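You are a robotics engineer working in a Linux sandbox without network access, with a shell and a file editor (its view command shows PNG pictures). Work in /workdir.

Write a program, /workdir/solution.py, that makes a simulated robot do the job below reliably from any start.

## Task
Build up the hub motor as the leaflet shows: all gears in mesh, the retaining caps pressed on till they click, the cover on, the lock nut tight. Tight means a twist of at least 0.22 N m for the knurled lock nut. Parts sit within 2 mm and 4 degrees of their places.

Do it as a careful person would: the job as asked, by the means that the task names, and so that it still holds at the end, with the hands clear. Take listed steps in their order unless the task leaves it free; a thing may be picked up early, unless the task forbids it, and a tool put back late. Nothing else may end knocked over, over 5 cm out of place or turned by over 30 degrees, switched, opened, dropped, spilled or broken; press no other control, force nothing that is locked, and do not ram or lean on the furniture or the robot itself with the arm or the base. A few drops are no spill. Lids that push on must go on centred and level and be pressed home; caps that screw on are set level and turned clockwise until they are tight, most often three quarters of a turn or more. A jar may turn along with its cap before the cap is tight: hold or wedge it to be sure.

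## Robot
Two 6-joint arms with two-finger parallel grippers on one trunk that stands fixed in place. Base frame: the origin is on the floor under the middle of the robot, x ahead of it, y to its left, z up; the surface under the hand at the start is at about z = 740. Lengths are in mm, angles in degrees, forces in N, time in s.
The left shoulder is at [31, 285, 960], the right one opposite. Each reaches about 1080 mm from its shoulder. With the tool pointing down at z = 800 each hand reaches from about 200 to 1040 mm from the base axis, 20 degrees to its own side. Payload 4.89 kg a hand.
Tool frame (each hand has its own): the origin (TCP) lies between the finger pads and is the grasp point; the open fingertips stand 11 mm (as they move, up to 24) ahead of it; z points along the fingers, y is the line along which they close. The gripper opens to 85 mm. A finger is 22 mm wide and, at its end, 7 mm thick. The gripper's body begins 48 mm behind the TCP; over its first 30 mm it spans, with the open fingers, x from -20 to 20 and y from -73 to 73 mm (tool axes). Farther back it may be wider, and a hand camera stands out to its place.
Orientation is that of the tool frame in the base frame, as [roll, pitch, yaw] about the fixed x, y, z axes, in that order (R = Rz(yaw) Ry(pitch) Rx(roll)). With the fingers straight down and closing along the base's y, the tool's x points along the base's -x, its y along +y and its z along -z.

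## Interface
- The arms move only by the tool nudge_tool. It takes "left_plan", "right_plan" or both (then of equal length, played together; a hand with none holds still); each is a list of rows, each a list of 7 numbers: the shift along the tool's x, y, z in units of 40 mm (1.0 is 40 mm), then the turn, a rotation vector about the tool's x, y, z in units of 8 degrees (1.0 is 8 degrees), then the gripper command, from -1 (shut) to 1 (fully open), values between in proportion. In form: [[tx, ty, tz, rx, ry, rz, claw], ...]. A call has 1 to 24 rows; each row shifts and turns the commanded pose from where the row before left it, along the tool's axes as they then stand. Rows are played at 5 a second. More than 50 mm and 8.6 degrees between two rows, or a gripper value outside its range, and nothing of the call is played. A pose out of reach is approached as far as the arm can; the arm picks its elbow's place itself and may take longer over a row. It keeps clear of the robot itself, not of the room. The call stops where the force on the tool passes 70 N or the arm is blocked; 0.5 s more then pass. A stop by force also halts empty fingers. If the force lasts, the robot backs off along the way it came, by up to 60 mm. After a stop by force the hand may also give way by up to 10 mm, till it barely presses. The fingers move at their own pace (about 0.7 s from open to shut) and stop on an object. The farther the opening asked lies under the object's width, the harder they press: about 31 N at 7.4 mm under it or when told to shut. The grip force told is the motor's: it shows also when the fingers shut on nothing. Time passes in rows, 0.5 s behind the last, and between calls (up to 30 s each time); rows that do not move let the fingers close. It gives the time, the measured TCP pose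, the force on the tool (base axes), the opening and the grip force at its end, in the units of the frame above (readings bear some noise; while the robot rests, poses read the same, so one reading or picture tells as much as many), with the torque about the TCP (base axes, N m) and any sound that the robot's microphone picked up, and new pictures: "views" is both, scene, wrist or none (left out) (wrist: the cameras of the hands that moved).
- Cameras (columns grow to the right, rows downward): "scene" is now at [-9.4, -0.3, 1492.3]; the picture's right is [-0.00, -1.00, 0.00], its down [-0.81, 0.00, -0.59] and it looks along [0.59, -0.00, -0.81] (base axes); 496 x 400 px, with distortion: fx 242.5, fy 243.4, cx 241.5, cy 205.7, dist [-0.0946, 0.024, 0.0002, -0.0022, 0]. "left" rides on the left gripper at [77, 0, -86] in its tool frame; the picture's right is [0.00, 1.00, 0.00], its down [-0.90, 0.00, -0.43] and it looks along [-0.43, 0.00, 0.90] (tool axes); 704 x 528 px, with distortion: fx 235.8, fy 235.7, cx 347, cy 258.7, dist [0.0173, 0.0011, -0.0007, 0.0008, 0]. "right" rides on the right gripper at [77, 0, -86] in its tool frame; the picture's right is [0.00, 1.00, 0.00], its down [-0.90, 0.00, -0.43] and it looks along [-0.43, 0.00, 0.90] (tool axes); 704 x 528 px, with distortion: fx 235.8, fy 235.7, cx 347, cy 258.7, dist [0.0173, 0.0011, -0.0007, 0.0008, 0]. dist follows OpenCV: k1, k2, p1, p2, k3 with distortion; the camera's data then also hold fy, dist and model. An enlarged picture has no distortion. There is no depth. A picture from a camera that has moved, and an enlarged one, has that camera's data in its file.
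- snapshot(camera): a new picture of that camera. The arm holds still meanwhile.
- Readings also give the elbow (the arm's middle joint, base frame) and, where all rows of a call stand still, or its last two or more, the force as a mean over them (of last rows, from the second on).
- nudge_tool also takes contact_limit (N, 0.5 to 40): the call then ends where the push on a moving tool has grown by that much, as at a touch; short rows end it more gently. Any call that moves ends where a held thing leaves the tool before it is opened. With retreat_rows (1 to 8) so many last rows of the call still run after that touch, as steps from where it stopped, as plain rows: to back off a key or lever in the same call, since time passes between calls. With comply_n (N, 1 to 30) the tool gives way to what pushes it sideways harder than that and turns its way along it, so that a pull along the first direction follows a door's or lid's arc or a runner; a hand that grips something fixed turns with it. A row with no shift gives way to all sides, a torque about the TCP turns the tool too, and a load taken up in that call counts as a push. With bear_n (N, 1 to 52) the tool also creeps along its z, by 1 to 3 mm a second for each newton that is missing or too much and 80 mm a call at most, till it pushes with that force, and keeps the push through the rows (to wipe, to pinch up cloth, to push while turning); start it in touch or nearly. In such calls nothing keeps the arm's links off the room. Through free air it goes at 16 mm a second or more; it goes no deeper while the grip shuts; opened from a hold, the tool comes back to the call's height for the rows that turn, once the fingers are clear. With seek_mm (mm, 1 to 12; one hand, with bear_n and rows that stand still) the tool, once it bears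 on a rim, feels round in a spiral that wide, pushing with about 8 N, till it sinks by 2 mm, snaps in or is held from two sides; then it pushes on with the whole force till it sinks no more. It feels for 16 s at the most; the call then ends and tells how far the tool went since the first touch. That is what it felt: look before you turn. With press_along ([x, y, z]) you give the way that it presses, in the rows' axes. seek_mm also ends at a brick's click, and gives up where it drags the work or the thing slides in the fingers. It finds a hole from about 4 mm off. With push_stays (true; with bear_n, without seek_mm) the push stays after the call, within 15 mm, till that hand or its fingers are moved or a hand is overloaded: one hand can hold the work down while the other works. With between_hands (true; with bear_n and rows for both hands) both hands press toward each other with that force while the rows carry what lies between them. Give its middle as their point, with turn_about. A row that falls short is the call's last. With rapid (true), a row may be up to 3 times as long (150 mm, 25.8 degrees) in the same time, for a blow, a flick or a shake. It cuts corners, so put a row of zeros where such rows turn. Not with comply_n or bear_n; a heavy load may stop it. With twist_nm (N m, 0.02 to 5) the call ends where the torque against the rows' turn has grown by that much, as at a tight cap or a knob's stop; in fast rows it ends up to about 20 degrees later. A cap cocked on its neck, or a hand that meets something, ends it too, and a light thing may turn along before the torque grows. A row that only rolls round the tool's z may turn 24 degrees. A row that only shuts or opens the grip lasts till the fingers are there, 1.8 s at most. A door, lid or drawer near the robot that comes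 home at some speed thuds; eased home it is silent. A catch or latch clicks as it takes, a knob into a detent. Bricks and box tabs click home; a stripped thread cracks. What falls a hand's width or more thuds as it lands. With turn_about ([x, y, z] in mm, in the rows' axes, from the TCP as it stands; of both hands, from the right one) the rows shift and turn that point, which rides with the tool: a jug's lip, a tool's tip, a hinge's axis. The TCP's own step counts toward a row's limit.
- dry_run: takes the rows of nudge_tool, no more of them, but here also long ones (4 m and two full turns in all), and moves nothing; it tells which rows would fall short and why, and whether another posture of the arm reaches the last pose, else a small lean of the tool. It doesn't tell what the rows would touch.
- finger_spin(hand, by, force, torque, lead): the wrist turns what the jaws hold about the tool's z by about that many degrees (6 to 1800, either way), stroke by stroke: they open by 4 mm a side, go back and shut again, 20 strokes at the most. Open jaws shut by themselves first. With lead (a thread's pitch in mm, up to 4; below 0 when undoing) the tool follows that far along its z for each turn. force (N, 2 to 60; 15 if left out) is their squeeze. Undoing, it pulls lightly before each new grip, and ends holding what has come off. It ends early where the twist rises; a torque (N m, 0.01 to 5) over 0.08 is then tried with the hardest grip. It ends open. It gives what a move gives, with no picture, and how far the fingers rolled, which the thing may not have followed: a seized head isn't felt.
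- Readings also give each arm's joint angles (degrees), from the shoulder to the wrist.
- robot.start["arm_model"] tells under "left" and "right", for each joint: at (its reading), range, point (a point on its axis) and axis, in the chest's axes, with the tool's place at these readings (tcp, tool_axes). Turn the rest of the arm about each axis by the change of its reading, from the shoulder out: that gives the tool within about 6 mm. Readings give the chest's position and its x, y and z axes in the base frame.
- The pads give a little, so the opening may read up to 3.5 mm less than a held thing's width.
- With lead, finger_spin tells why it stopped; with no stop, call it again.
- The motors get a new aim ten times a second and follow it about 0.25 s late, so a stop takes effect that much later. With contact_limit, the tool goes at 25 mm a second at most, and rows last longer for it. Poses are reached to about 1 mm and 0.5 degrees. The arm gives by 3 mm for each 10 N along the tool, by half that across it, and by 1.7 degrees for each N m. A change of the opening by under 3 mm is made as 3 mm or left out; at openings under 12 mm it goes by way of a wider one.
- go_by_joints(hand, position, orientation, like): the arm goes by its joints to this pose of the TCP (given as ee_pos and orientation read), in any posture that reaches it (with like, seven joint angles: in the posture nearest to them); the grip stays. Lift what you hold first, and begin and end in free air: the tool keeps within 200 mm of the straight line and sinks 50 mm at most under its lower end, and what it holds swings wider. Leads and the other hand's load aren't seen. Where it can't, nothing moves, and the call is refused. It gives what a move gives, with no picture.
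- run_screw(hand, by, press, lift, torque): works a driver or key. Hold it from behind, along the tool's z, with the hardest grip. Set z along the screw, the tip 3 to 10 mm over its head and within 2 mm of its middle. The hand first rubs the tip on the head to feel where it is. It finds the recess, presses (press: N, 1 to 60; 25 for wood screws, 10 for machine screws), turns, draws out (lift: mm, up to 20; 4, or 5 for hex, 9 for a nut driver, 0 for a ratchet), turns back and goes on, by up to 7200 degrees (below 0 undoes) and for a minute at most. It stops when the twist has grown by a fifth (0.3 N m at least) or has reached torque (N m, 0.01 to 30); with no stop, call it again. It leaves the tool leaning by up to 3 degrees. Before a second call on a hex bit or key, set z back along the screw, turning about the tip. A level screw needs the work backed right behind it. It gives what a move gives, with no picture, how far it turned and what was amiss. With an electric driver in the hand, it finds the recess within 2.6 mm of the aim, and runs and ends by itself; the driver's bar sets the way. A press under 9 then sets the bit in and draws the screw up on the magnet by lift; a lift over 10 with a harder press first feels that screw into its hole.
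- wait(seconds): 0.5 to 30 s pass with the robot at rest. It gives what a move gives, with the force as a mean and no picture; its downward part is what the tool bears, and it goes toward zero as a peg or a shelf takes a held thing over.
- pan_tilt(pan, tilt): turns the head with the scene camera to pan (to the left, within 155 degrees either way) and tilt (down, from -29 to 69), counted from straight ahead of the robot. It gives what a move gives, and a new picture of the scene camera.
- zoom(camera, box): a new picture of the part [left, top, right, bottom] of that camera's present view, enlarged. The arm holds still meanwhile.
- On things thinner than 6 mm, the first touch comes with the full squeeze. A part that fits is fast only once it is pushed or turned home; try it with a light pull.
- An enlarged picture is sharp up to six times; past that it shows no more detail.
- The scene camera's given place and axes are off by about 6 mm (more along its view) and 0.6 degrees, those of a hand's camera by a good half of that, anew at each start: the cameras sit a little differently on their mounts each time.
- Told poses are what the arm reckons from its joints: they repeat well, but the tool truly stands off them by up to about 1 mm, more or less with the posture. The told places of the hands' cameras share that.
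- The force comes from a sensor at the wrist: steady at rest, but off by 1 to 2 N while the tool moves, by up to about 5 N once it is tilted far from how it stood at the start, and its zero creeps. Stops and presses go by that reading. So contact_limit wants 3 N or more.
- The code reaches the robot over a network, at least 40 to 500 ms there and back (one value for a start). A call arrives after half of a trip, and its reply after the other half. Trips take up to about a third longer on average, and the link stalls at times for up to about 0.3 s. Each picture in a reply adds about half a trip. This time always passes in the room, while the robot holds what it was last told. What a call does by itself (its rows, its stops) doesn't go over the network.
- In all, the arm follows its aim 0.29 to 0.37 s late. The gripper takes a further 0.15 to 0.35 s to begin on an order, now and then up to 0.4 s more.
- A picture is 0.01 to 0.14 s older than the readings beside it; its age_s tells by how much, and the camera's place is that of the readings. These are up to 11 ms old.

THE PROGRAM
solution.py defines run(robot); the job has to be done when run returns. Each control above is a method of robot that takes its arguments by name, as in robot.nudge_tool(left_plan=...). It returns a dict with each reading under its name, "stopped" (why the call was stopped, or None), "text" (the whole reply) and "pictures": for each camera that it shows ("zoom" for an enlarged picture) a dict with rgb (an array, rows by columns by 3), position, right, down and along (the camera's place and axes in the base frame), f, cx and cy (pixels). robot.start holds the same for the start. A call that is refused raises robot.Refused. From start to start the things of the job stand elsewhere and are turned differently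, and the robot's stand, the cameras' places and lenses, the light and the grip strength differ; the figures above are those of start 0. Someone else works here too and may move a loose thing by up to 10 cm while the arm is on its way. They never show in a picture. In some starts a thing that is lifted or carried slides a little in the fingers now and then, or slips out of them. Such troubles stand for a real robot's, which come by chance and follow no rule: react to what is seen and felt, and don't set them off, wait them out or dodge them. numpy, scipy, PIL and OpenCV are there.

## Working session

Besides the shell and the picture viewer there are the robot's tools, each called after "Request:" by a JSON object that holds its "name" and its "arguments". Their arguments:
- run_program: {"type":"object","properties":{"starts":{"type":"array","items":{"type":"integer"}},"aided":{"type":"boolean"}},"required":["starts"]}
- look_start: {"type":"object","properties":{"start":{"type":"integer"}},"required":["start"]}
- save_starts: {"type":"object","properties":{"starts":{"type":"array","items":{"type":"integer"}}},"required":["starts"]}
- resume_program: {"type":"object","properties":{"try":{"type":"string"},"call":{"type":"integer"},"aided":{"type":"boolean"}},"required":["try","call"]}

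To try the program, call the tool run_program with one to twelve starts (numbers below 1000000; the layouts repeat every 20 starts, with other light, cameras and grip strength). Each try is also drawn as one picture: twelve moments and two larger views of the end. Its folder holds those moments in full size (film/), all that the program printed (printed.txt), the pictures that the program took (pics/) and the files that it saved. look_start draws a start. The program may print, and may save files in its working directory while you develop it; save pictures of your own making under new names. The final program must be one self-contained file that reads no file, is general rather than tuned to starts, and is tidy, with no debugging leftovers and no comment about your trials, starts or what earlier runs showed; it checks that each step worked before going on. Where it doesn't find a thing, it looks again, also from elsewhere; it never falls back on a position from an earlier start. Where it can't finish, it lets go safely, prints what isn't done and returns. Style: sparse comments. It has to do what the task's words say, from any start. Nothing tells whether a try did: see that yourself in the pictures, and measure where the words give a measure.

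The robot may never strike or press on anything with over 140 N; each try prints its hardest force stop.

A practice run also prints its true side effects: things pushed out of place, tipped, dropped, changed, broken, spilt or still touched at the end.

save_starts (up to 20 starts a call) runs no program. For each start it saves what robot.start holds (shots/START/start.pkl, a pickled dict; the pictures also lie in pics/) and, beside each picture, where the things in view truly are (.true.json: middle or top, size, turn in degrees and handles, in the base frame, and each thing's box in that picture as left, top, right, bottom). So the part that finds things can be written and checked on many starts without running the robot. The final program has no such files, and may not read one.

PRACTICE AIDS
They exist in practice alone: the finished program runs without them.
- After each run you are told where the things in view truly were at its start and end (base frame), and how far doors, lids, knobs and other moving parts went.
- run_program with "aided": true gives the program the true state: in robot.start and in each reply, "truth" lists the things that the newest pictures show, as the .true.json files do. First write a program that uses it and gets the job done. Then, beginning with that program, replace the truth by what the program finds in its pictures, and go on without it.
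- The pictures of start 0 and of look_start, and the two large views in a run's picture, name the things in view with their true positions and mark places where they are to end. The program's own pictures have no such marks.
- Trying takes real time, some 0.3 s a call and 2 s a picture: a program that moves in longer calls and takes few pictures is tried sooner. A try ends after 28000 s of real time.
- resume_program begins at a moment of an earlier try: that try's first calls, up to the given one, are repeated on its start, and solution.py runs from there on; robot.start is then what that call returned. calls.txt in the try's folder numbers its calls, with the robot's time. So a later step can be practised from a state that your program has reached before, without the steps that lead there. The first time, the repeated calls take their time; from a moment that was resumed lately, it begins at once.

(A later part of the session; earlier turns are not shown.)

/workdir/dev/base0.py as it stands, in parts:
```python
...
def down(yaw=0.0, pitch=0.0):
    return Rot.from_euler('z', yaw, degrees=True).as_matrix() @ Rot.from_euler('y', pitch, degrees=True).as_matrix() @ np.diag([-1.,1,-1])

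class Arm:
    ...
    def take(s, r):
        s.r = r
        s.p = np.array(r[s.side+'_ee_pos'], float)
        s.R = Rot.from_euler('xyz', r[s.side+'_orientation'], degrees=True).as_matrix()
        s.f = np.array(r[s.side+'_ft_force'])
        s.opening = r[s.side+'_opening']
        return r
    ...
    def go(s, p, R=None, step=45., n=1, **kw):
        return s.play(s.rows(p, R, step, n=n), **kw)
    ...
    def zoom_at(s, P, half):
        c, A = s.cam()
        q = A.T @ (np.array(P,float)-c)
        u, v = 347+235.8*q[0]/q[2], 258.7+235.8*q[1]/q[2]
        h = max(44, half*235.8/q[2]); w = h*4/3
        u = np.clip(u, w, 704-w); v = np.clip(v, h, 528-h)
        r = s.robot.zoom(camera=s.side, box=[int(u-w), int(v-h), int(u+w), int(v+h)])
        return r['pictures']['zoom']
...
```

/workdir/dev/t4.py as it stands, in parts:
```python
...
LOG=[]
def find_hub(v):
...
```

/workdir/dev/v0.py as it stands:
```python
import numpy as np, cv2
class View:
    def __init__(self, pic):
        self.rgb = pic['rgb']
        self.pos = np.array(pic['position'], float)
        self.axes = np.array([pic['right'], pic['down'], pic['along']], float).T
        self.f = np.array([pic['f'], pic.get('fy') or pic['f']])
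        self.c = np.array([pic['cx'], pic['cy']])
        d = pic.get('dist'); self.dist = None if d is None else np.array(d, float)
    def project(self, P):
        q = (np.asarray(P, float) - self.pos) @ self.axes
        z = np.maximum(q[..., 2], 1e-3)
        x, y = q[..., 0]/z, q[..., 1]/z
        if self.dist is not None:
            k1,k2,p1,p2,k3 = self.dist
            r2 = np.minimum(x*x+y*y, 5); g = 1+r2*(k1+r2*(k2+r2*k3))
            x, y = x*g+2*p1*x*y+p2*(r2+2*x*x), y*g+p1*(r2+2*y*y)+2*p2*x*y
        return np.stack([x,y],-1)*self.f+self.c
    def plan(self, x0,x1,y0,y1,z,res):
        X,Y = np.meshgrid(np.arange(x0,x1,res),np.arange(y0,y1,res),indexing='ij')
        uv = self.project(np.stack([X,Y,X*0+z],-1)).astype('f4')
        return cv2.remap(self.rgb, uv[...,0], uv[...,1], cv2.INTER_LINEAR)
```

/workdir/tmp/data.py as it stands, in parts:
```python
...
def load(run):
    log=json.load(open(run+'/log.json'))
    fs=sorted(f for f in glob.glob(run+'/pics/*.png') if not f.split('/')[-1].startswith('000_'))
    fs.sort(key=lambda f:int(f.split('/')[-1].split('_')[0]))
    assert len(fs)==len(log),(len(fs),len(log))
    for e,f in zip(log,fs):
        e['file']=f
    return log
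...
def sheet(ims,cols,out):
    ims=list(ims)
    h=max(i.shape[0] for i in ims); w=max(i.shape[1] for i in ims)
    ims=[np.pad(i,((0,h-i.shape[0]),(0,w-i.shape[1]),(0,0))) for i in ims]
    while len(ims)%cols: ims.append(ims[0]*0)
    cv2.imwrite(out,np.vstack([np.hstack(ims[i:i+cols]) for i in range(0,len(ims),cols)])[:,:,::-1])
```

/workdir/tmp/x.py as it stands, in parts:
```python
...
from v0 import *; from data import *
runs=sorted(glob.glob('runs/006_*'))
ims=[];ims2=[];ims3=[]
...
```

View /workdir/tmp/a.png

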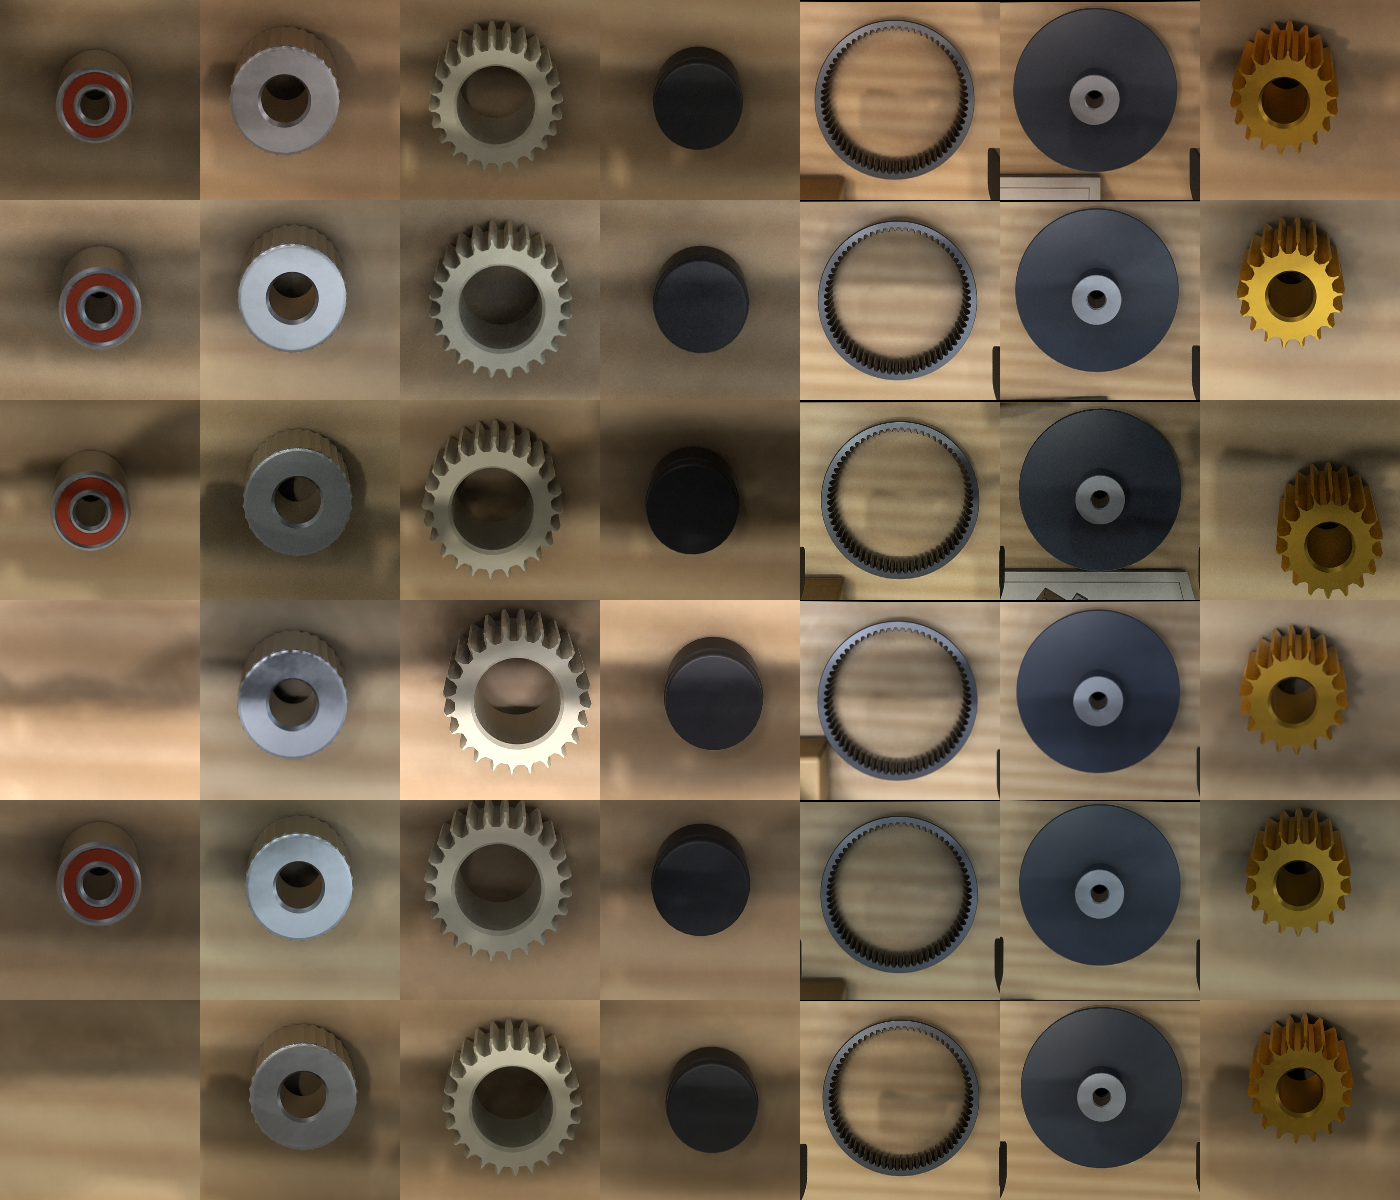

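View /workdir/tmp/b.png

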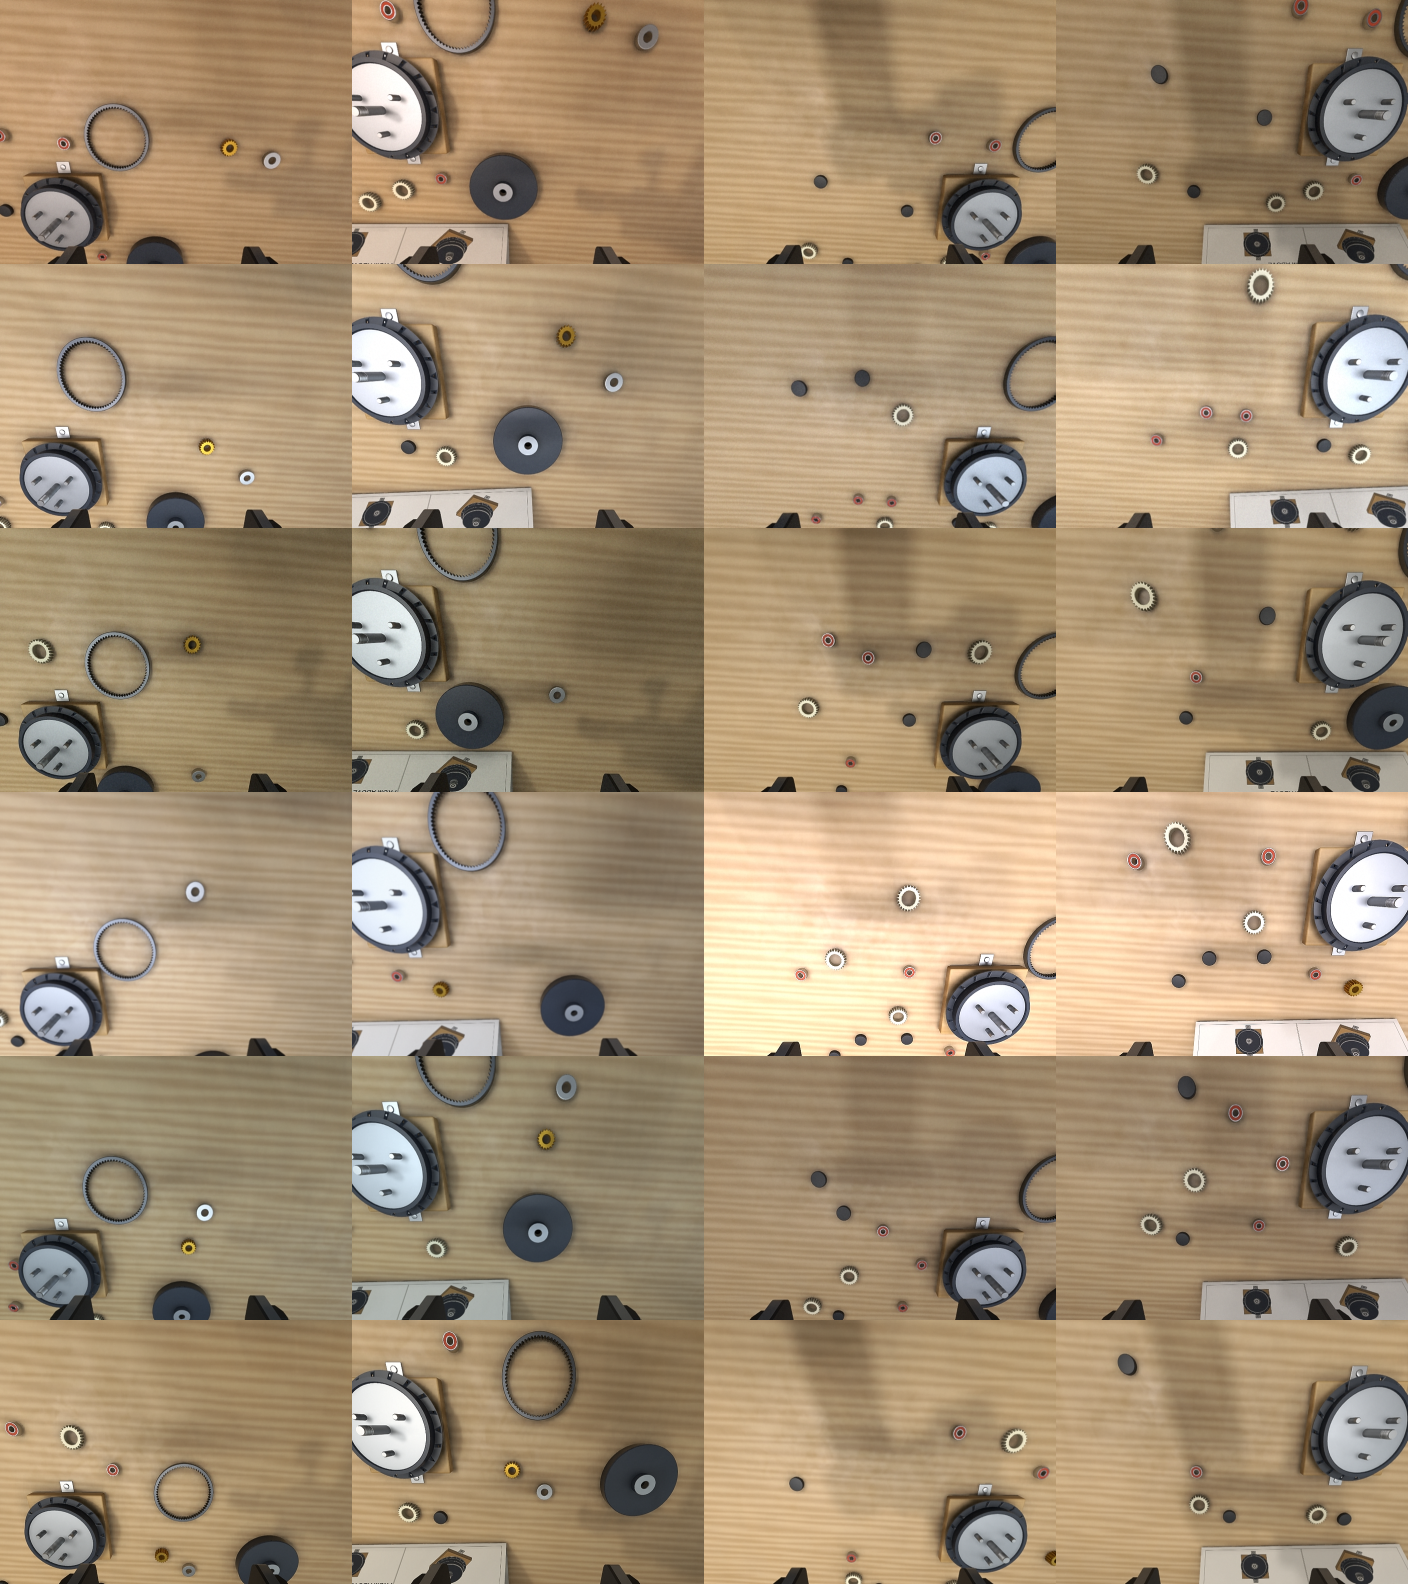

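```bash
cd /workdir; cat > dev/v1.py <<'EOF'
import numpy as np, cv2
from scipy.spatial.transform import Rotation as Rot
from scipy.optimize import least_squares
class View:
    def __init__(self, pic, fix=np.zeros(6)):
        self.rgb = pic['rgb']
        self.told = np.array(pic['position'], float), np.array([pic['right'], pic['down'], pic['along']], float).T
        self.f = np.array([pic['f'], pic.get('fy') or pic['f']])
        self.f0=self.f.copy()
        self.c = np.array([pic['cx'], pic['cy']])
        d = pic.get('dist'); self.dist = None if d is None else np.array(d, float)
        self.correct(fix)
        self.img = cv2.GaussianBlur(self.rgb.astype('f4'), (0,0), 0.8)
    def correct(self, fix):
        self.pos = self.told[0] + self.told[1] @ fix[:3]
        self.axes = self.told[1] @ Rot.from_rotvec(fix[3:6], degrees=True).as_matrix()
        if len(fix)>6: self.f=self.f0*(1+fix[6]/100)
    def project(self, P):
        q = (np.asarray(P, float) - self.pos) @ self.axes
        z = np.maximum(q[..., 2], 1e-3)
        x, y = q[..., 0]/z, q[..., 1]/z
        if self.dist is not None:
            k1,k2,p1,p2,k3 = self.dist
            r2 = np.minimum(x*x+y*y, 5); g = 1+r2*(k1+r2*(k2+r2*k3))
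            x, y = x*g+2*p1*x*y+p2*(r2+2*x*x), y*g+p1*(r2+2*y*y)+2*p2*x*y
        return np.stack([x,y],-1)*self.f+self.c
    def onto(self, uv, z):
        d = np.c_[(uv-self.c)/self.f, np.ones(len(uv))] @ self.axes.T
        return self.pos + d*((z-self.pos[2])/d[:,2])[:,None]
    def sample(self, P):
        uv = self.project(P).astype('f4')
        return cv2.remap(self.img, uv[...,0], uv[...,1], cv2.INTER_LINEAR, borderValue=(np.nan,)*3)
    def plan(self, x0,x1,y0,y1,z,res):
        X,Y = np.meshgrid(np.arange(x0,x1,res),np.arange(y0,y1,res),indexing='ij')
        uv = self.project(np.stack([X,Y,X*0+z],-1)).astype('f4')
        return cv2.remap(self.rgb, uv[...,0], uv[...,1], cv2.INTER_LINEAR)
EOF
cat > tmp/cal.py <<'EOF'
import sys; sys.path[:0]=['dev','tmp']
from v1 import *; from data import *
import pickle,re
def rough(v,c):
    res=1.; h=90
    im=v.plan(c[0]-h,c[0]+h,c[1]-h,c[1]+h,c[2],res).astype('f4')
    L=cv2.GaussianBlur(np.log(im.mean(2)+8),(0,0),1)
    a=np.arange(48)*np.pi/24
    D=np.stack([L[h-18+int(round(54*np.cos(t))):,h-18+int(round(54*np.sin(t))):][:37,:37]-L[h-18+int(round(60*np.cos(t))):,h-18+int(round(60*np.sin(t))):][:37,:37] for t in a])
    S=np.clip(D,0,.6).mean(0); i,j=np.unravel_index(S.argmax(),S.shape)
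    return c+[i-18,j-18,0]
def plate_edge(v,c,reach):
    a=np.arange(120)*np.pi/60; u=np.c_[np.cos(a),np.sin(a),0*a]
    r=57+np.arange(-reach,reach+.01,.15)
    I=v.sample(c+u[:,None]*r[None,:,None]).mean(2)
    g=np.nan_to_num(I[:,:-2]-I[:,2:]); k=np.clip(g.argmax(1),1,g.shape[1]-2); i=np.arange(len(k))
    a0,b,c0=g[i,k-1],g[i,k],g[i,k+1]
    s=np.clip((a0-c0)/(2*np.minimum(a0-2*b+c0,-1e-6)),-1,1)
    rr=r[k+1]+.15*s; ok=b>.4*np.median(b)
    return v.project(c+u*rr[:,None])[ok]
out={}
for run in sorted(glob.glob('runs/006_*')):
    log=load(run)
    zs=[float(l.replace(']','').split()[-1]) for l in open(run+'/printed.txt') if l.startswith('axle')]
    for side,zt in zip(('left','right'),zs):
        E=[e for e in log if e['tag']=='hub' and e['side']==side]
        V=[View(pic(e)) for e in E]; z=zt-23.8-55
        c=np.array(E[0]['hub']); c[2]=z
        U=[plate_edge(v,rough(v,c),4) for v in V]
        def res(x,geo=None,sep=False):
            r0,r1,h=geo if geo is not None else x[8:11]; o=[]
            for v,uv in zip(V,U):
                v.correct(np.r_[x[:6],x[11:12]])
                o.append(np.maximum(np.linalg.norm(v.onto(uv,z)[:,:2]-x[6:8],axis=1)-r0,np.linalg.norm(v.onto(uv,z+h)[:,:2]-x[6:8],axis=1)-r0))
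            return o if sep else np.concatenate(o)
        x=np.r_[np.zeros(6),c[:2],57,57,2,0]
        f=lambda x:np.r_[res(x),x[9]-57,x[11]*FW]
        for FW in (0.01,100):
            x=least_squares(f,x,loss='soft_l1',f_scale=.1).x
            o=res(x,sep=True)
            print(run[5:],side,x.round(2),'med',[round(float(np.median(abs(q))),2) for q in o])
        out[run,side]=(x[:6],np.r_[x[6:8],z])
pickle.dump(out,open('tmp/cal.pkl','wb'))
EOF
python3 tmp/cal.py | tr -s ' \n' ' ' | sed 's/006_/\n/g'
```

```text
start0 left [ 4.6700e+00 7.0000e-01 4.3000e-01 1.3000e-01 -1.5000e-01 -4.0000e-02 5.5571e+02 5.0000e-02 5.6660e+01 5.7000e+01 1.7400e+00 -4.8000e-01] med [0.05, 0.07, 0.05, 0.03, 0.11, 0.07, 0.04] 
start0 left [ 4.7600e+00 8.4000e-01 -5.7000e-01 1.6000e-01 -1.7000e-01 -4.0000e-02 5.5571e+02 4.0000e-02 5.6660e+01 5.7000e+01 1.8900e+00 -0.0000e+00] med [0.07, 0.06, 0.07, 0.03, 0.09, 0.09, 0.04] 
start0 right [ 1.350e+00 4.800e-01 -4.500e+00 3.200e-01 -7.000e-02 3.600e-01 5.570e+02 1.800e-01 5.653e+01 5.700e+01 -0.000e+00 -1.860e+00] med [0.1, 0.19, 0.12, 0.05, 0.22, 0.11, 0.12] 
start0 right [ 9.80e-01 2.10e-01 -8.67e+00 2.50e-01 2.00e-02 3.70e-01 5.57e+02 1.90e-01 5.65e+01 5.70e+01 0.00e+00 -0.00e+00] med [0.03, 0.12, 0.08, 0.17, 0.23, 0.05, 0.12] 
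start1 left [ 2.8900e+00 8.1000e-01 -4.7000e-01 1.7000e-01 -6.0000e-02 -2.0000e-01 6.5571e+02 -4.9760e+01 5.6400e+01 5.7000e+01 1.3700e+00 6.0000e-02] med [0.05, 0.08, 0.05, 0.09, 0.08, 0.08, 0.05] 
start1 left [ 2.8800e+00 8.0000e-01 -3.4000e-01 1.6000e-01 -6.0000e-02 -2.0000e-01 6.5571e+02 -4.9760e+01 5.6400e+01 5.7000e+01 1.3600e+00 0.0000e+00] med [0.05, 0.08, 0.05, 0.09, 0.08, 0.08, 0.05] 
start1 right [ 1.4000e-01 -1.6600e+00 1.3800e+00 -1.2000e-01 -4.2000e-01 2.0000e-01 6.5611e+02 -5.0920e+01 5.6510e+01 5.7000e+01 5.8000e-01 -4.3000e-01] med [0.18, 0.03, 0.19, 0.11, 0.17, 0.13, 0.1] 
start1 right [ 6.0000e-02 -1.6100e+00 4.5000e-01 -1.1000e-01 -3.9000e-01 2.1000e-01 6.5611e+02 -5.0920e+01 5.6530e+01 5.7000e+01 7.7000e-01 -0.0000e+00] med [0.22, 0.05, 0.19, 0.12, 0.18, 0.13, 0.11] 
start16 left [-1.980e+00 9.300e-01 -2.070e+00 1.100e-01 3.000e-01 -1.100e-01 5.558e+02 -5.118e+01 5.648e+01 5.700e+01 1.500e+00 2.000e-02] med [0.13, 0.13, 0.03, 0.14, 0.15, 0.1, 0.11] 
start16 left [-1.980e+00 9.300e-01 -2.020e+00 1.100e-01 3.100e-01 -1.100e-01 5.558e+02 -5.118e+01 5.648e+01 5.700e+01 1.500e+00 0.000e+00] med [0.13, 0.13, 0.03, 0.14, 0.15, 0.1, 0.11] 
start16 right [ 2.6000e+00 -1.7100e+00 -3.6600e+00 -5.0000e-02 -1.0000e-02 3.9000e-01 5.5638e+02 -4.9450e+01 5.6630e+01 5.7000e+01 1.3100e+00 1.8000e-01] med [0.03, 0.05, 0.06, 0.03, 0.12, 0.07, 0.14] 
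start16 right [ 2.6300e+00 -1.7600e+00 -3.2800e+00 -6.0000e-02 -2.0000e-02 3.9000e-01 5.5637e+02 -4.9450e+01 5.6630e+01 5.7000e+01 1.2500e+00 0.0000e+00] med [0.04, 0.05, 0.05, 0.03, 0.13, 0.08, 0.13] 
start2 left [ 2.4000e-01 7.0000e-01 6.7000e-01 1.7000e-01 3.6000e-01 1.3000e-01 5.5626e+02 -3.9000e-01 5.6580e+01 5.7000e+01 1.6800e+00 -3.2000e-01] med [0.18, 0.21, 0.08, 0.04, 0.15, 0.08, 0.06] 
start2 left [ 2.9000e-01 7.5000e-01 -4.0000e-02 1.8000e-01 3.4000e-01 1.2000e-01 5.5626e+02 -3.9000e-01 5.6600e+01 5.7000e+01 1.8200e+00 -0.0000e+00] med [0.2, 0.23, 0.09, 0.03, 0.14, 0.07, 0.06] 
start2 right [-3.6300e+00 -1.7600e+00 6.7400e+00 -5.6000e-01 -9.0000e-02 3.0000e-02 5.5554e+02 -2.8000e-01 5.6750e+01 5.7000e+01 1.7000e+00 -5.8000e-01] med [0.12, 0.05, 0.51, 0.05, 0.31, 0.05, 0.09] 
start2 right [-3.7800e+00 -1.6500e+00 5.5400e+00 -5.4000e-01 -4.0000e-02 3.0000e-02 5.5554e+02 -2.7000e-01 5.6760e+01 5.7000e+01 1.9000e+00 -0.0000e+00] med [0.09, 0.07, 0.53, 0.05, 0.32, 0.04, 0.1] 
start5 left [ 1.1400e+00 3.5900e+00 -2.7000e-01 -4.0000e-02 1.2000e-01 -1.1000e-01 6.5587e+02 -4.8830e+01 5.6440e+01 5.7000e+01 9.6000e-01 -2.5000e-01] med [0.06, 0.04, 0.07, 0.07, 0.05, 0.08, 0.09] 
start5 left [ 1.1900e+00 3.6400e+00 -8.2000e-01 -3.0000e-02 1.1000e-01 -1.2000e-01 6.5587e+02 -4.8840e+01 5.6440e+01 5.7000e+01 1.0200e+00 -0.0000e+00] med [0.06, 0.04, 0.08, 0.06, 0.05, 0.08, 0.08] 
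start5 right [ 1.4300e+00 2.3400e+00 6.6900e+00 -1.7000e-01 -1.4000e-01 3.5000e-01 6.5471e+02 -4.8630e+01 5.6630e+01 5.7000e+01 1.2200e+00 2.4000e-01] med [0.04, 0.08, 0.08, 0.05, 0.14, 0.14, 0.06] 
start5 right [ 1.4600e+00 2.2700e+00 7.1800e+00 -1.8000e-01 -1.5000e-01 3.4000e-01 6.5471e+02 -4.8630e+01 5.6630e+01 5.7000e+01 1.1300e+00 0.0000e+00] med [0.05, 0.08, 0.08, 0.05, 0.14, 0.12, 0.07] 
start9 left [-1.540e+00 5.700e-01 -2.210e+00 -1.500e-01 1.300e-01 -2.400e-01 5.553e+02 4.968e+01 5.654e+01 5.700e+01 1.390e+00 -3.600e-01] med [0.05, 0.05, 0.04, 0.07, 0.06, 0.06, 0.09] 
start9 left [-1.490e+00 6.600e-01 -2.960e+00 -1.400e-01 1.200e-01 -2.400e-01 5.553e+02 4.968e+01 5.654e+01 5.700e+01 1.490e+00 -0.000e+00] med [0.04, 0.04, 0.05, 0.07, 0.06, 0.05, 0.11] 
start9 right [-3.7200e+00 -2.5000e+00 -1.8200e+00 -2.7000e-01 -1.1000e-01 -1.8000e-01 5.5618e+02 4.9000e+01 5.6530e+01 5.7000e+01 4.3000e-01 -1.0500e+00] med [0.07, 0.04, 0.06, 0.07, 0.06, 0.07, 0.11] 
start9 right [-3.6700e+00 -2.2200e+00 -3.9500e+00 -2.1000e-01 -1.2000e-01 -2.0000e-01 5.5618e+02 4.9000e+01 5.6530e+01 5.7000e+01 6.7000e-01 -0.0000e+00] med [0.09, 0.03, 0.05, 0.09, 0.07, 0.06, 0.13] 
```

```bash
cd /workdir; sed -n '1,/^def run/p' dev/t4.py | head -n -1 > dev/t5.py; cat >> dev/t5.py <<'EOF'
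def run(robot):
    hub=max([find_hub(View(p)) for p in robot.start['pictures'].values()],key=lambda t:t[1])[0]
    A={s:Arm(robot,s) for s in ('left','right')}
    def log(a,tag,**k):
        LOG.append(dict(tag=tag,side=a.side,p=a.p.tolist(),R=a.R.tolist(),op=a.opening,**k))
    a=A['left']; a.go([450,450,1060],down())
    a=A['right']; n=30
    a.go(hub+[0,0,170],down(n))
    for d in ((0,60,130),(0,0,95),(0,-60,130),(0,60,130),(0,0,95)):
        a.go(hub+d,down(n)); 
        a.zoom_at(hub+[0,0,15],72); log(a,'first',hub=hub.tolist())
        a.zoom_at(hub+[0,0,15],72); log(a,'second',hub=hub.tolist())
        a.take(robot.wait(seconds=1))
        a.zoom_at(hub+[0,0,15],72); log(a,'waited',hub=hub.tolist())
        a.zoom_at(hub+[3,7,15],79); log(a,'box2',hub=hub.tolist())
        a.zoom_at(hub+[-5,-12,15],88); log(a,'box3',hub=hub.tolist())
    json.dump(LOG,open('log.json','w'))
EOF
cat dev/base0.py dev/v0.py dev/t5.py > solution.py
```

```text
(no output)
```

Request:
{"name": "run_program", "arguments": {"starts": [2], "aided": true}}

```text
start 2: the program ran to its end; ended at 25 s after 37 calls; force stops 0; side effects: none; picture: runs/007_start2/film.png
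truly, at the start (base frame, mm): ring gear middle [454.0, 121.0, 746.0], turned 80.0 degrees; sun gear middle [709.0, 40.0, 749.0], turned 143.0 degrees; ball bearing middle [502.0, -344.0, 746.0], turned 32.0 degrees; planet gear middle [373.0, -151.0, 747.0], turned -4.0 degrees; ball bearing middle [681.0, -39.0, 746.0], turned -68.0 degrees; planet gear middle [473.0, -277.0, 747.0], turned 89.0 degrees; ball bearing middle [496.0, -141.0, 746.0], turned -16.0 degrees; planet gear middle [590.0, -158.0, 747.0], turned 26.0 degrees; side cover middle [746.0, 298.0, 760.0], turned -143.0 degrees; retaining cap middle [653.0, -237.0, 744.0], turned 48.0 degrees; retaining cap middle [650.0, -136.0, 744.0], turned -108.0 degrees; retaining cap middle [697.0, -298.0, 744.0], turned -142.0 degrees; knurled lock nut middle [358.0, 244.0, 746.0], turned 20.0 degrees; leaflet middle [880.0, -59.0, 873.0], turned -89.0 degrees
truly, at the end (base frame, mm): ring gear middle [454.0, 121.0, 746.0], turned 80.0 degrees; sun gear middle [709.0, 40.0, 749.0], turned 143.0 degrees; ball bearing middle [502.0, -344.0, 746.0], turned 32.0 degrees; planet gear middle [373.0, -151.0, 747.0], turned -4.0 degrees; ball bearing middle [681.0, -39.0, 746.0], turned -68.0 degrees; planet gear middle [473.0, -277.0, 747.0], turned 89.0 degrees; ball bearing middle [496.0, -141.0, 746.0], turned -16.0 degrees; planet gear middle [590.0, -158.0, 747.0], turned 26.0 degrees; side cover middle [746.0, 298.0, 760.0], turned -143.0 degrees; retaining cap middle [653.0, -237.0, 744.0], turned 48.0 degrees; retaining cap middle [650.0, -136.0, 744.0], turned -108.0 degrees; retaining cap middle [697.0, -298.0, 744.0], turned -142.0 degrees; knurled lock nut middle [358.0, 244.0, 746.0], turned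 20.0 degrees; leaflet middle [880.0, -59.0, 873.0], turned -89.0 degrees
```

```bash
cd /workdir; sed -n '1,/^out={}/p' tmp/cal.py > tmp/cal2.py; cat >> tmp/cal2.py <<'EOF'
np.set_printoptions(suppress=True,linewidth=200)
fix,c=pickle.load(open('tmp/cal.pkl','rb'))['runs/006_start2','right']
for e in load('runs/007_start2'):
    p=pic(e); v=View(p,fix); uv=plate_edge(v,c,3)
    f=lambda x:np.maximum(np.linalg.norm(v.onto(uv,x[2])[:,:2]-x[:2],axis=1)-56.6,np.linalg.norm(v.onto(uv,x[2]+1.5)[:,:2]-x[:2],axis=1)-56.6)
    s=least_squares(f,c,loss='soft_l1',f_scale=.1)
    print(e['tag'].ljust(7),(s.x-c).round(2),round(float(np.median(abs(s.fun))),3),e['p'],p['position'],p['f'],p['cx'],p['cy'],p['along'],p['age_s'])
EOF
python3 tmp/cal2.py
```

```text
first   [ 0.02 -0.33  0.44] 0.029 [552.5, 61.4, 932.5] [485.7, 23.9, 1019.3] 740.9 539.9 423.3 [0.3738, 0.211, -0.9032] 0.085
second  [ 0.03 -0.32  0.43] 0.029 [552.5, 61.4, 932.5] [485.7, 23.9, 1019.3] 740.9 539.9 423.3 [0.3738, 0.211, -0.9032] 0.112
waited  [-0.09 -0.32  0.45] 0.024 [552.5, 61.4, 932.5] [485.6, 23.9, 1019.3] 740.9 539.9 423.3 [0.3737, 0.211, -0.9032] 0.105
box2    [-0.05 -0.36  0.48] 0.031 [552.5, 61.4, 932.5] [485.6, 23.9, 1019.3] 683.6 508.1 390.5 [0.3737, 0.211, -0.9032] 0.099
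box3    [-0.08 -0.34  0.49] 0.036 [552.5, 61.4, 932.5] [485.6, 23.9, 1019.3] 591.8 528.3 421.1 [0.3737, 0.211, -0.9032] 0.102
first   [-0.19 -0.18  0.24] 0.031 [551.8, 1.7, 898.5] [485.4, -36.6, 984.5] 670.4 353.7 271.2 [0.3719, 0.2143, -0.9033] 0.082
second  [ 0.1  -0.08  0.61] 0.026 [551.8, 1.7, 898.5] [485.5, -36.5, 984.5] 670.4 353.7 271.2 [0.3722, 0.214, -0.9032] 0.109
waited  [ 0.04 -0.11  0.61] 0.025 [551.6, 1.6, 898.1] [485.5, -36.4, 984.6] 670.4 353.7 268.4 [0.3721, 0.2138, -0.9033] 0.112
box2    [ 0.02 -0.09  0.6 ] 0.03 [551.6, 1.6, 898.1] [485.5, -36.4, 984.6] 620.4 338.1 250.9 [0.3721, 0.2138, -0.9033] 0.102
box3    [ 0.04 -0.16  0.55] 0.034 [551.6, 1.6, 898.1] [485.5, -36.4, 984.5] 535.6 375.8 294.9 [0.3721, 0.2138, -0.9033] 0.095
first   [0.03 0.29 0.26] 0.025 [552.6, -57.6, 932.9] [486.2, -95.4, 1019.1] 826.6 166.6 229.7 [0.3727, 0.214, -0.9029] 0.085
second  [0.14 0.   0.97] 0.027 [552.6, -57.6, 932.9] [485.9, -95.5, 1019.6] 826.6 166.6 229.7 [0.3748, 0.2132, -0.9023] 0.109
waited  [0.02 0.04 0.69] 0.027 [552.6, -57.6, 933.0] [485.9, -95.4, 1019.5] 832.0 165.4 231.2 [0.3748, 0.2129, -0.9024] 0.099
box2    [ 0.   -0.01  0.76] 0.03 [552.6, -57.6, 933.0] [485.9, -95.4, 1019.6] 765.4 166.5 216.1 [0.3748, 0.2129, -0.9024] 0.092
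box3    [-0.01 -0.01  0.72] 0.035 [552.6, -57.6, 933.0] [485.9, -95.4, 1019.5] 667.5 222.8 264.0 [0.3748, 0.2129, -0.9024] 0.086
first   [-0.13 -0.05  0.45] 0.027 [551.1, 62.1, 932.3] [484.7, 24.0, 1019.2] 736.6 542.0 420.8 [0.3727, 0.2141, -0.9029] 0.112
second  [-0.05 -0.39  0.25] 0.027 [551.1, 62.1, 932.3] [484.8, 23.5, 1019.2] 736.6 542.0 420.8 [0.3729, 0.2154, -0.9025] 0.082
waited  [-0.22 -0.56  0.55] 0.024 [551.2, 61.7, 932.6] [484.6, 23.2, 1019.4] 736.6 542.0 420.8 [0.3735, 0.2158, -0.9022] 0.082
box2    [-0.24 -0.56  0.52] 0.027 [551.2, 61.7, 932.6] [484.6, 23.2, 1019.4] 680.0 510.0 388.5 [0.3734, 0.2159, -0.9022] 0.109
box3    [-0.22 -0.61  0.54] 0.035 [551.2, 61.7, 932.6] [484.6, 23.2, 1019.4] 594.8 531.7 420.6 [0.3734, 0.2158, -0.9022] 0.092
first   [-0.11 -0.14  0.52] 0.023 [551.5, 2.9, 897.5] [485.2, -35.4, 984.0] 666.9 357.8 269.7 [0.3732, 0.2163, -0.9022] 0.113
second  [-0.13 -0.2   0.55] 0.023 [551.5, 2.9, 897.5] [485.2, -35.5, 984.0] 666.9 357.8 269.7 [0.3732, 0.2164, -0.9022] 0.106
waited  [-0.06 -0.19  0.56] 0.028 [551.6, 2.8, 897.5] [485.3, -35.5, 984.0] 666.9 357.8 269.7 [0.3732, 0.2164, -0.9022] 0.109
box2    [-0.04 -0.21  0.52] 0.029 [551.6, 2.8, 897.5] [485.3, -35.5, 984.0] 617.4 342.1 252.2 [0.3732, 0.2165, -0.9022] 0.103
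box3    [-0.08 -0.25  0.55] 0.036 [551.6, 2.8, 897.5] [485.3, -35.5, 984.0] 533.2 380.1 296.0 [0.3732, 0.2165, -0.9022] 0.093
```

```bash
cd /workdir; cat > tmp/geo.py <<'EOF'
import sys; sys.path[:0]=['dev','tmp']
from v1 import *; from data import *
import pickle
cal=pickle.load(open('tmp/cal.pkl','rb'))
run='runs/006_start1'
ims=[];seen=set()
for e in load(run):
    if e['tag']!='part' or e['name'] in seen: continue
    seen.add(e['name'])
    v=View(pic(e),cal[run,e['side']][0]); t=np.array(e['top'])
    big=e['name'] in('ring gear','side cover')
    h=69 if big else 23
    im=v.plan(t[0]-h,t[0]+h,t[1]-h,t[1]+h,t[2],h/230)[:460,:460]
    im=(255*(im/255.)**.7).astype('u1')
    st=5 if big else 1
    for k in range(-h//st+1,h//st):
        c=int(230+k*st*230/h); L=8 if k%5==0 else 3
        im[230-L:230+L,c]=(0,255,0); im[c,230-L:230+L]=(0,255,0)
    ims.append(im); print(e['name'],e['yaw'])
for e in [e for e in load(run) if e['tag']=='hub'][4:6]:
    v=View(pic(e),cal[run,e['side']][0]); t=cal[run,e['side']][1]; h=46
    im=v.plan(t[0]-h,t[0]+h,t[1]-h,t[1]+h,t[2]+20,h/230)[:460,:460].copy()
    for a in (0,120,240): cv2.circle(im,(int(230+5*31.5*np.sin(np.radians(a))),int(230+5*31.5*np.cos(np.radians(a)))),20,(0,255,0))
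    ims.append(im)
sheet(ims,3,'tmp/a.png')
EOF
python3 tmp/geo.py
```

```text
ring gear -107.0
sun gear 173.0
side cover -68.0
knurled lock nut -170.0
ball bearing -124.0
planet gear 97.0
retaining cap 79.0
```

View /workdir/tmp/a.png

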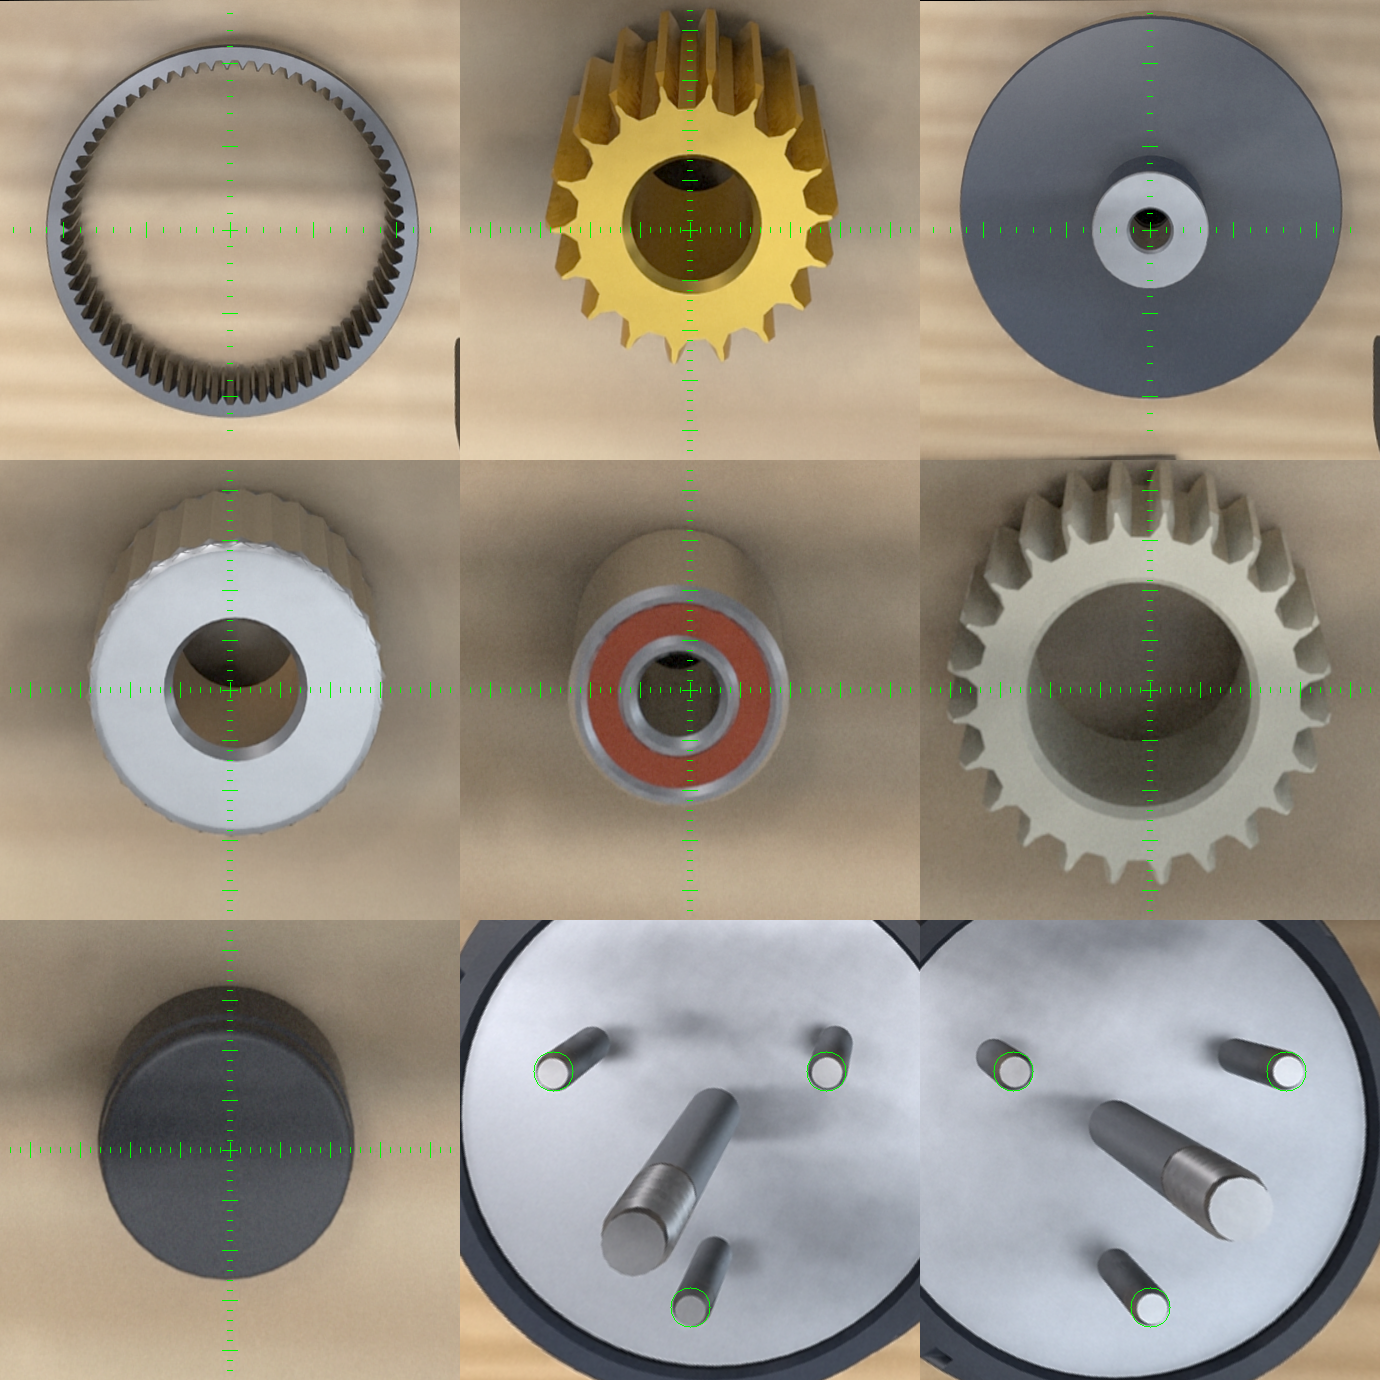

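```bash
cd /workdir; cat > tmp/feat.py <<'EOF'
import sys; sys.path[:0]=['dev','tmp']
from v1 import *; from data import *
import pickle
np.set_printoptions(suppress=True,linewidth=200,precision=2)
cal=pickle.load(open('tmp/cal.pkl','rb'))
RF={'ring gear':53.5,'sun gear':9.5,'ball bearing':7.7,'planet gear':14,'retaining cap':8,'side cover':40,'knurled lock nut':10.7}
S={k:[] for k in RF}; W=[]
for run in sorted(glob.glob('runs/006_*')):
    for e in load(run):
        if e['tag'] not in('survey','near'): continue
        v=View(pic(e),cal[run,e['side']][0])
        L=np.log(v.img+6); F=np.stack([L[...,1],L[...,0]-L[...,1],L[...,1]-L[...,2]],-1).reshape(-1,3)
        wood=np.median(F,0); W.append(np.r_[wood,np.percentile(abs(F-wood),70,axis=0)])
        for t in e['truth']:
            if t['name'] not in RF: continue
            a=np.arange(24)*np.pi/12; u=np.c_[np.cos(a),np.sin(a),0*a]
            c=np.r_[t['centre'][:2],t['foot_top_z'][1]-(14 if t['name']=='side cover' else 0)]
            def f(r):
                I=np.log(v.sample((c+u*r)[None])[0]+6); return np.median(np.c_[I[:,1],I[:,0]-I[:,1],I[:,1]-I[:,2]],0)
            a,b=f(RF[t['name']]),f(t['size'][0]/2+9)
            if np.isfinite(a+b).all(): S[t['name']].append(np.r_[a[0]-b[0],a[1:]-wood[1:],b[1:]-wood[1:]])
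print(np.percentile(W,[0,50,100],axis=0))
for k in S: print(k,len(S[k])); print(np.percentile(S[k],[0,5,50,95,100],axis=0).T)
EOF
python3 tmp/feat.py
```

```text
[[4.66 0.08 0.16 0.08 0.01 0.02]
 [4.96 0.15 0.25 0.15 0.02 0.03]
 [5.46 0.22 0.3  0.42 0.13 0.23]]
ring gear 14
[[-0.5  -0.39 -0.2  -0.05 -0.05]
 [-0.18 -0.18 -0.17 -0.16 -0.15]
 [-0.31 -0.31 -0.29 -0.27 -0.27]
 [-0.01 -0.01 -0.01  0.    0.  ]
 [-0.04 -0.03 -0.01 -0.   -0.  ]]
sun gear 23
[[-0.35 -0.32  0.12  0.42  0.49]
 [-0.14 -0.12  0.08  0.1   0.11]
 [ 0.11  0.46  0.7   0.76  0.78]
 [-0.01 -0.01  0.    0.01  0.02]
 [-0.02 -0.02 -0.    0.02  0.02]]
ball bearing 72
[[-0.82 -0.7  -0.51 -0.21  0.09]
 [ 0.07  0.24  0.43  0.67  0.75]
 [-0.2  -0.18 -0.09  0.05  0.12]
 [-0.09 -0.02  0.    0.02  0.04]
 [-0.04 -0.03 -0.    0.02  0.04]]
planet gear 65
[[ 0.09  0.16  0.36  0.45  0.52]
 [-0.17 -0.15 -0.12 -0.11 -0.1 ]
 [-0.19 -0.18 -0.13 -0.11 -0.09]
 [-0.05 -0.02  0.01  0.02  0.05]
 [-0.05 -0.03  0.01  0.03  0.05]]
retaining cap 65
[[-0.95 -0.92 -0.74 -0.63 -0.61]
 [-0.19 -0.17 -0.16 -0.14 -0.13]
 [-0.29 -0.28 -0.27 -0.25 -0.25]
 [-0.01 -0.01  0.    0.02  0.02]
 [-0.03 -0.02  0.    0.02  0.03]]
side cover 13
[[-0.83 -0.79 -0.66 -0.57 -0.56]
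 [-0.24 -0.24 -0.21 -0.2  -0.2 ]
 [-0.38 -0.37 -0.35 -0.33 -0.32]
 [-0.    0.    0.01  0.02  0.02]
 [-0.03 -0.02  0.    0.01  0.01]]
knurled lock nut 26
[[-0.23 -0.14  0.31  0.54  0.57]
 [-0.19 -0.19 -0.16 -0.14 -0.14]
 [-0.29 -0.29 -0.26 -0.23 -0.18]
 [-0.01 -0.01  0.    0.02  0.02]
 [-0.03 -0.02 -0.    0.02  0.02]]
```

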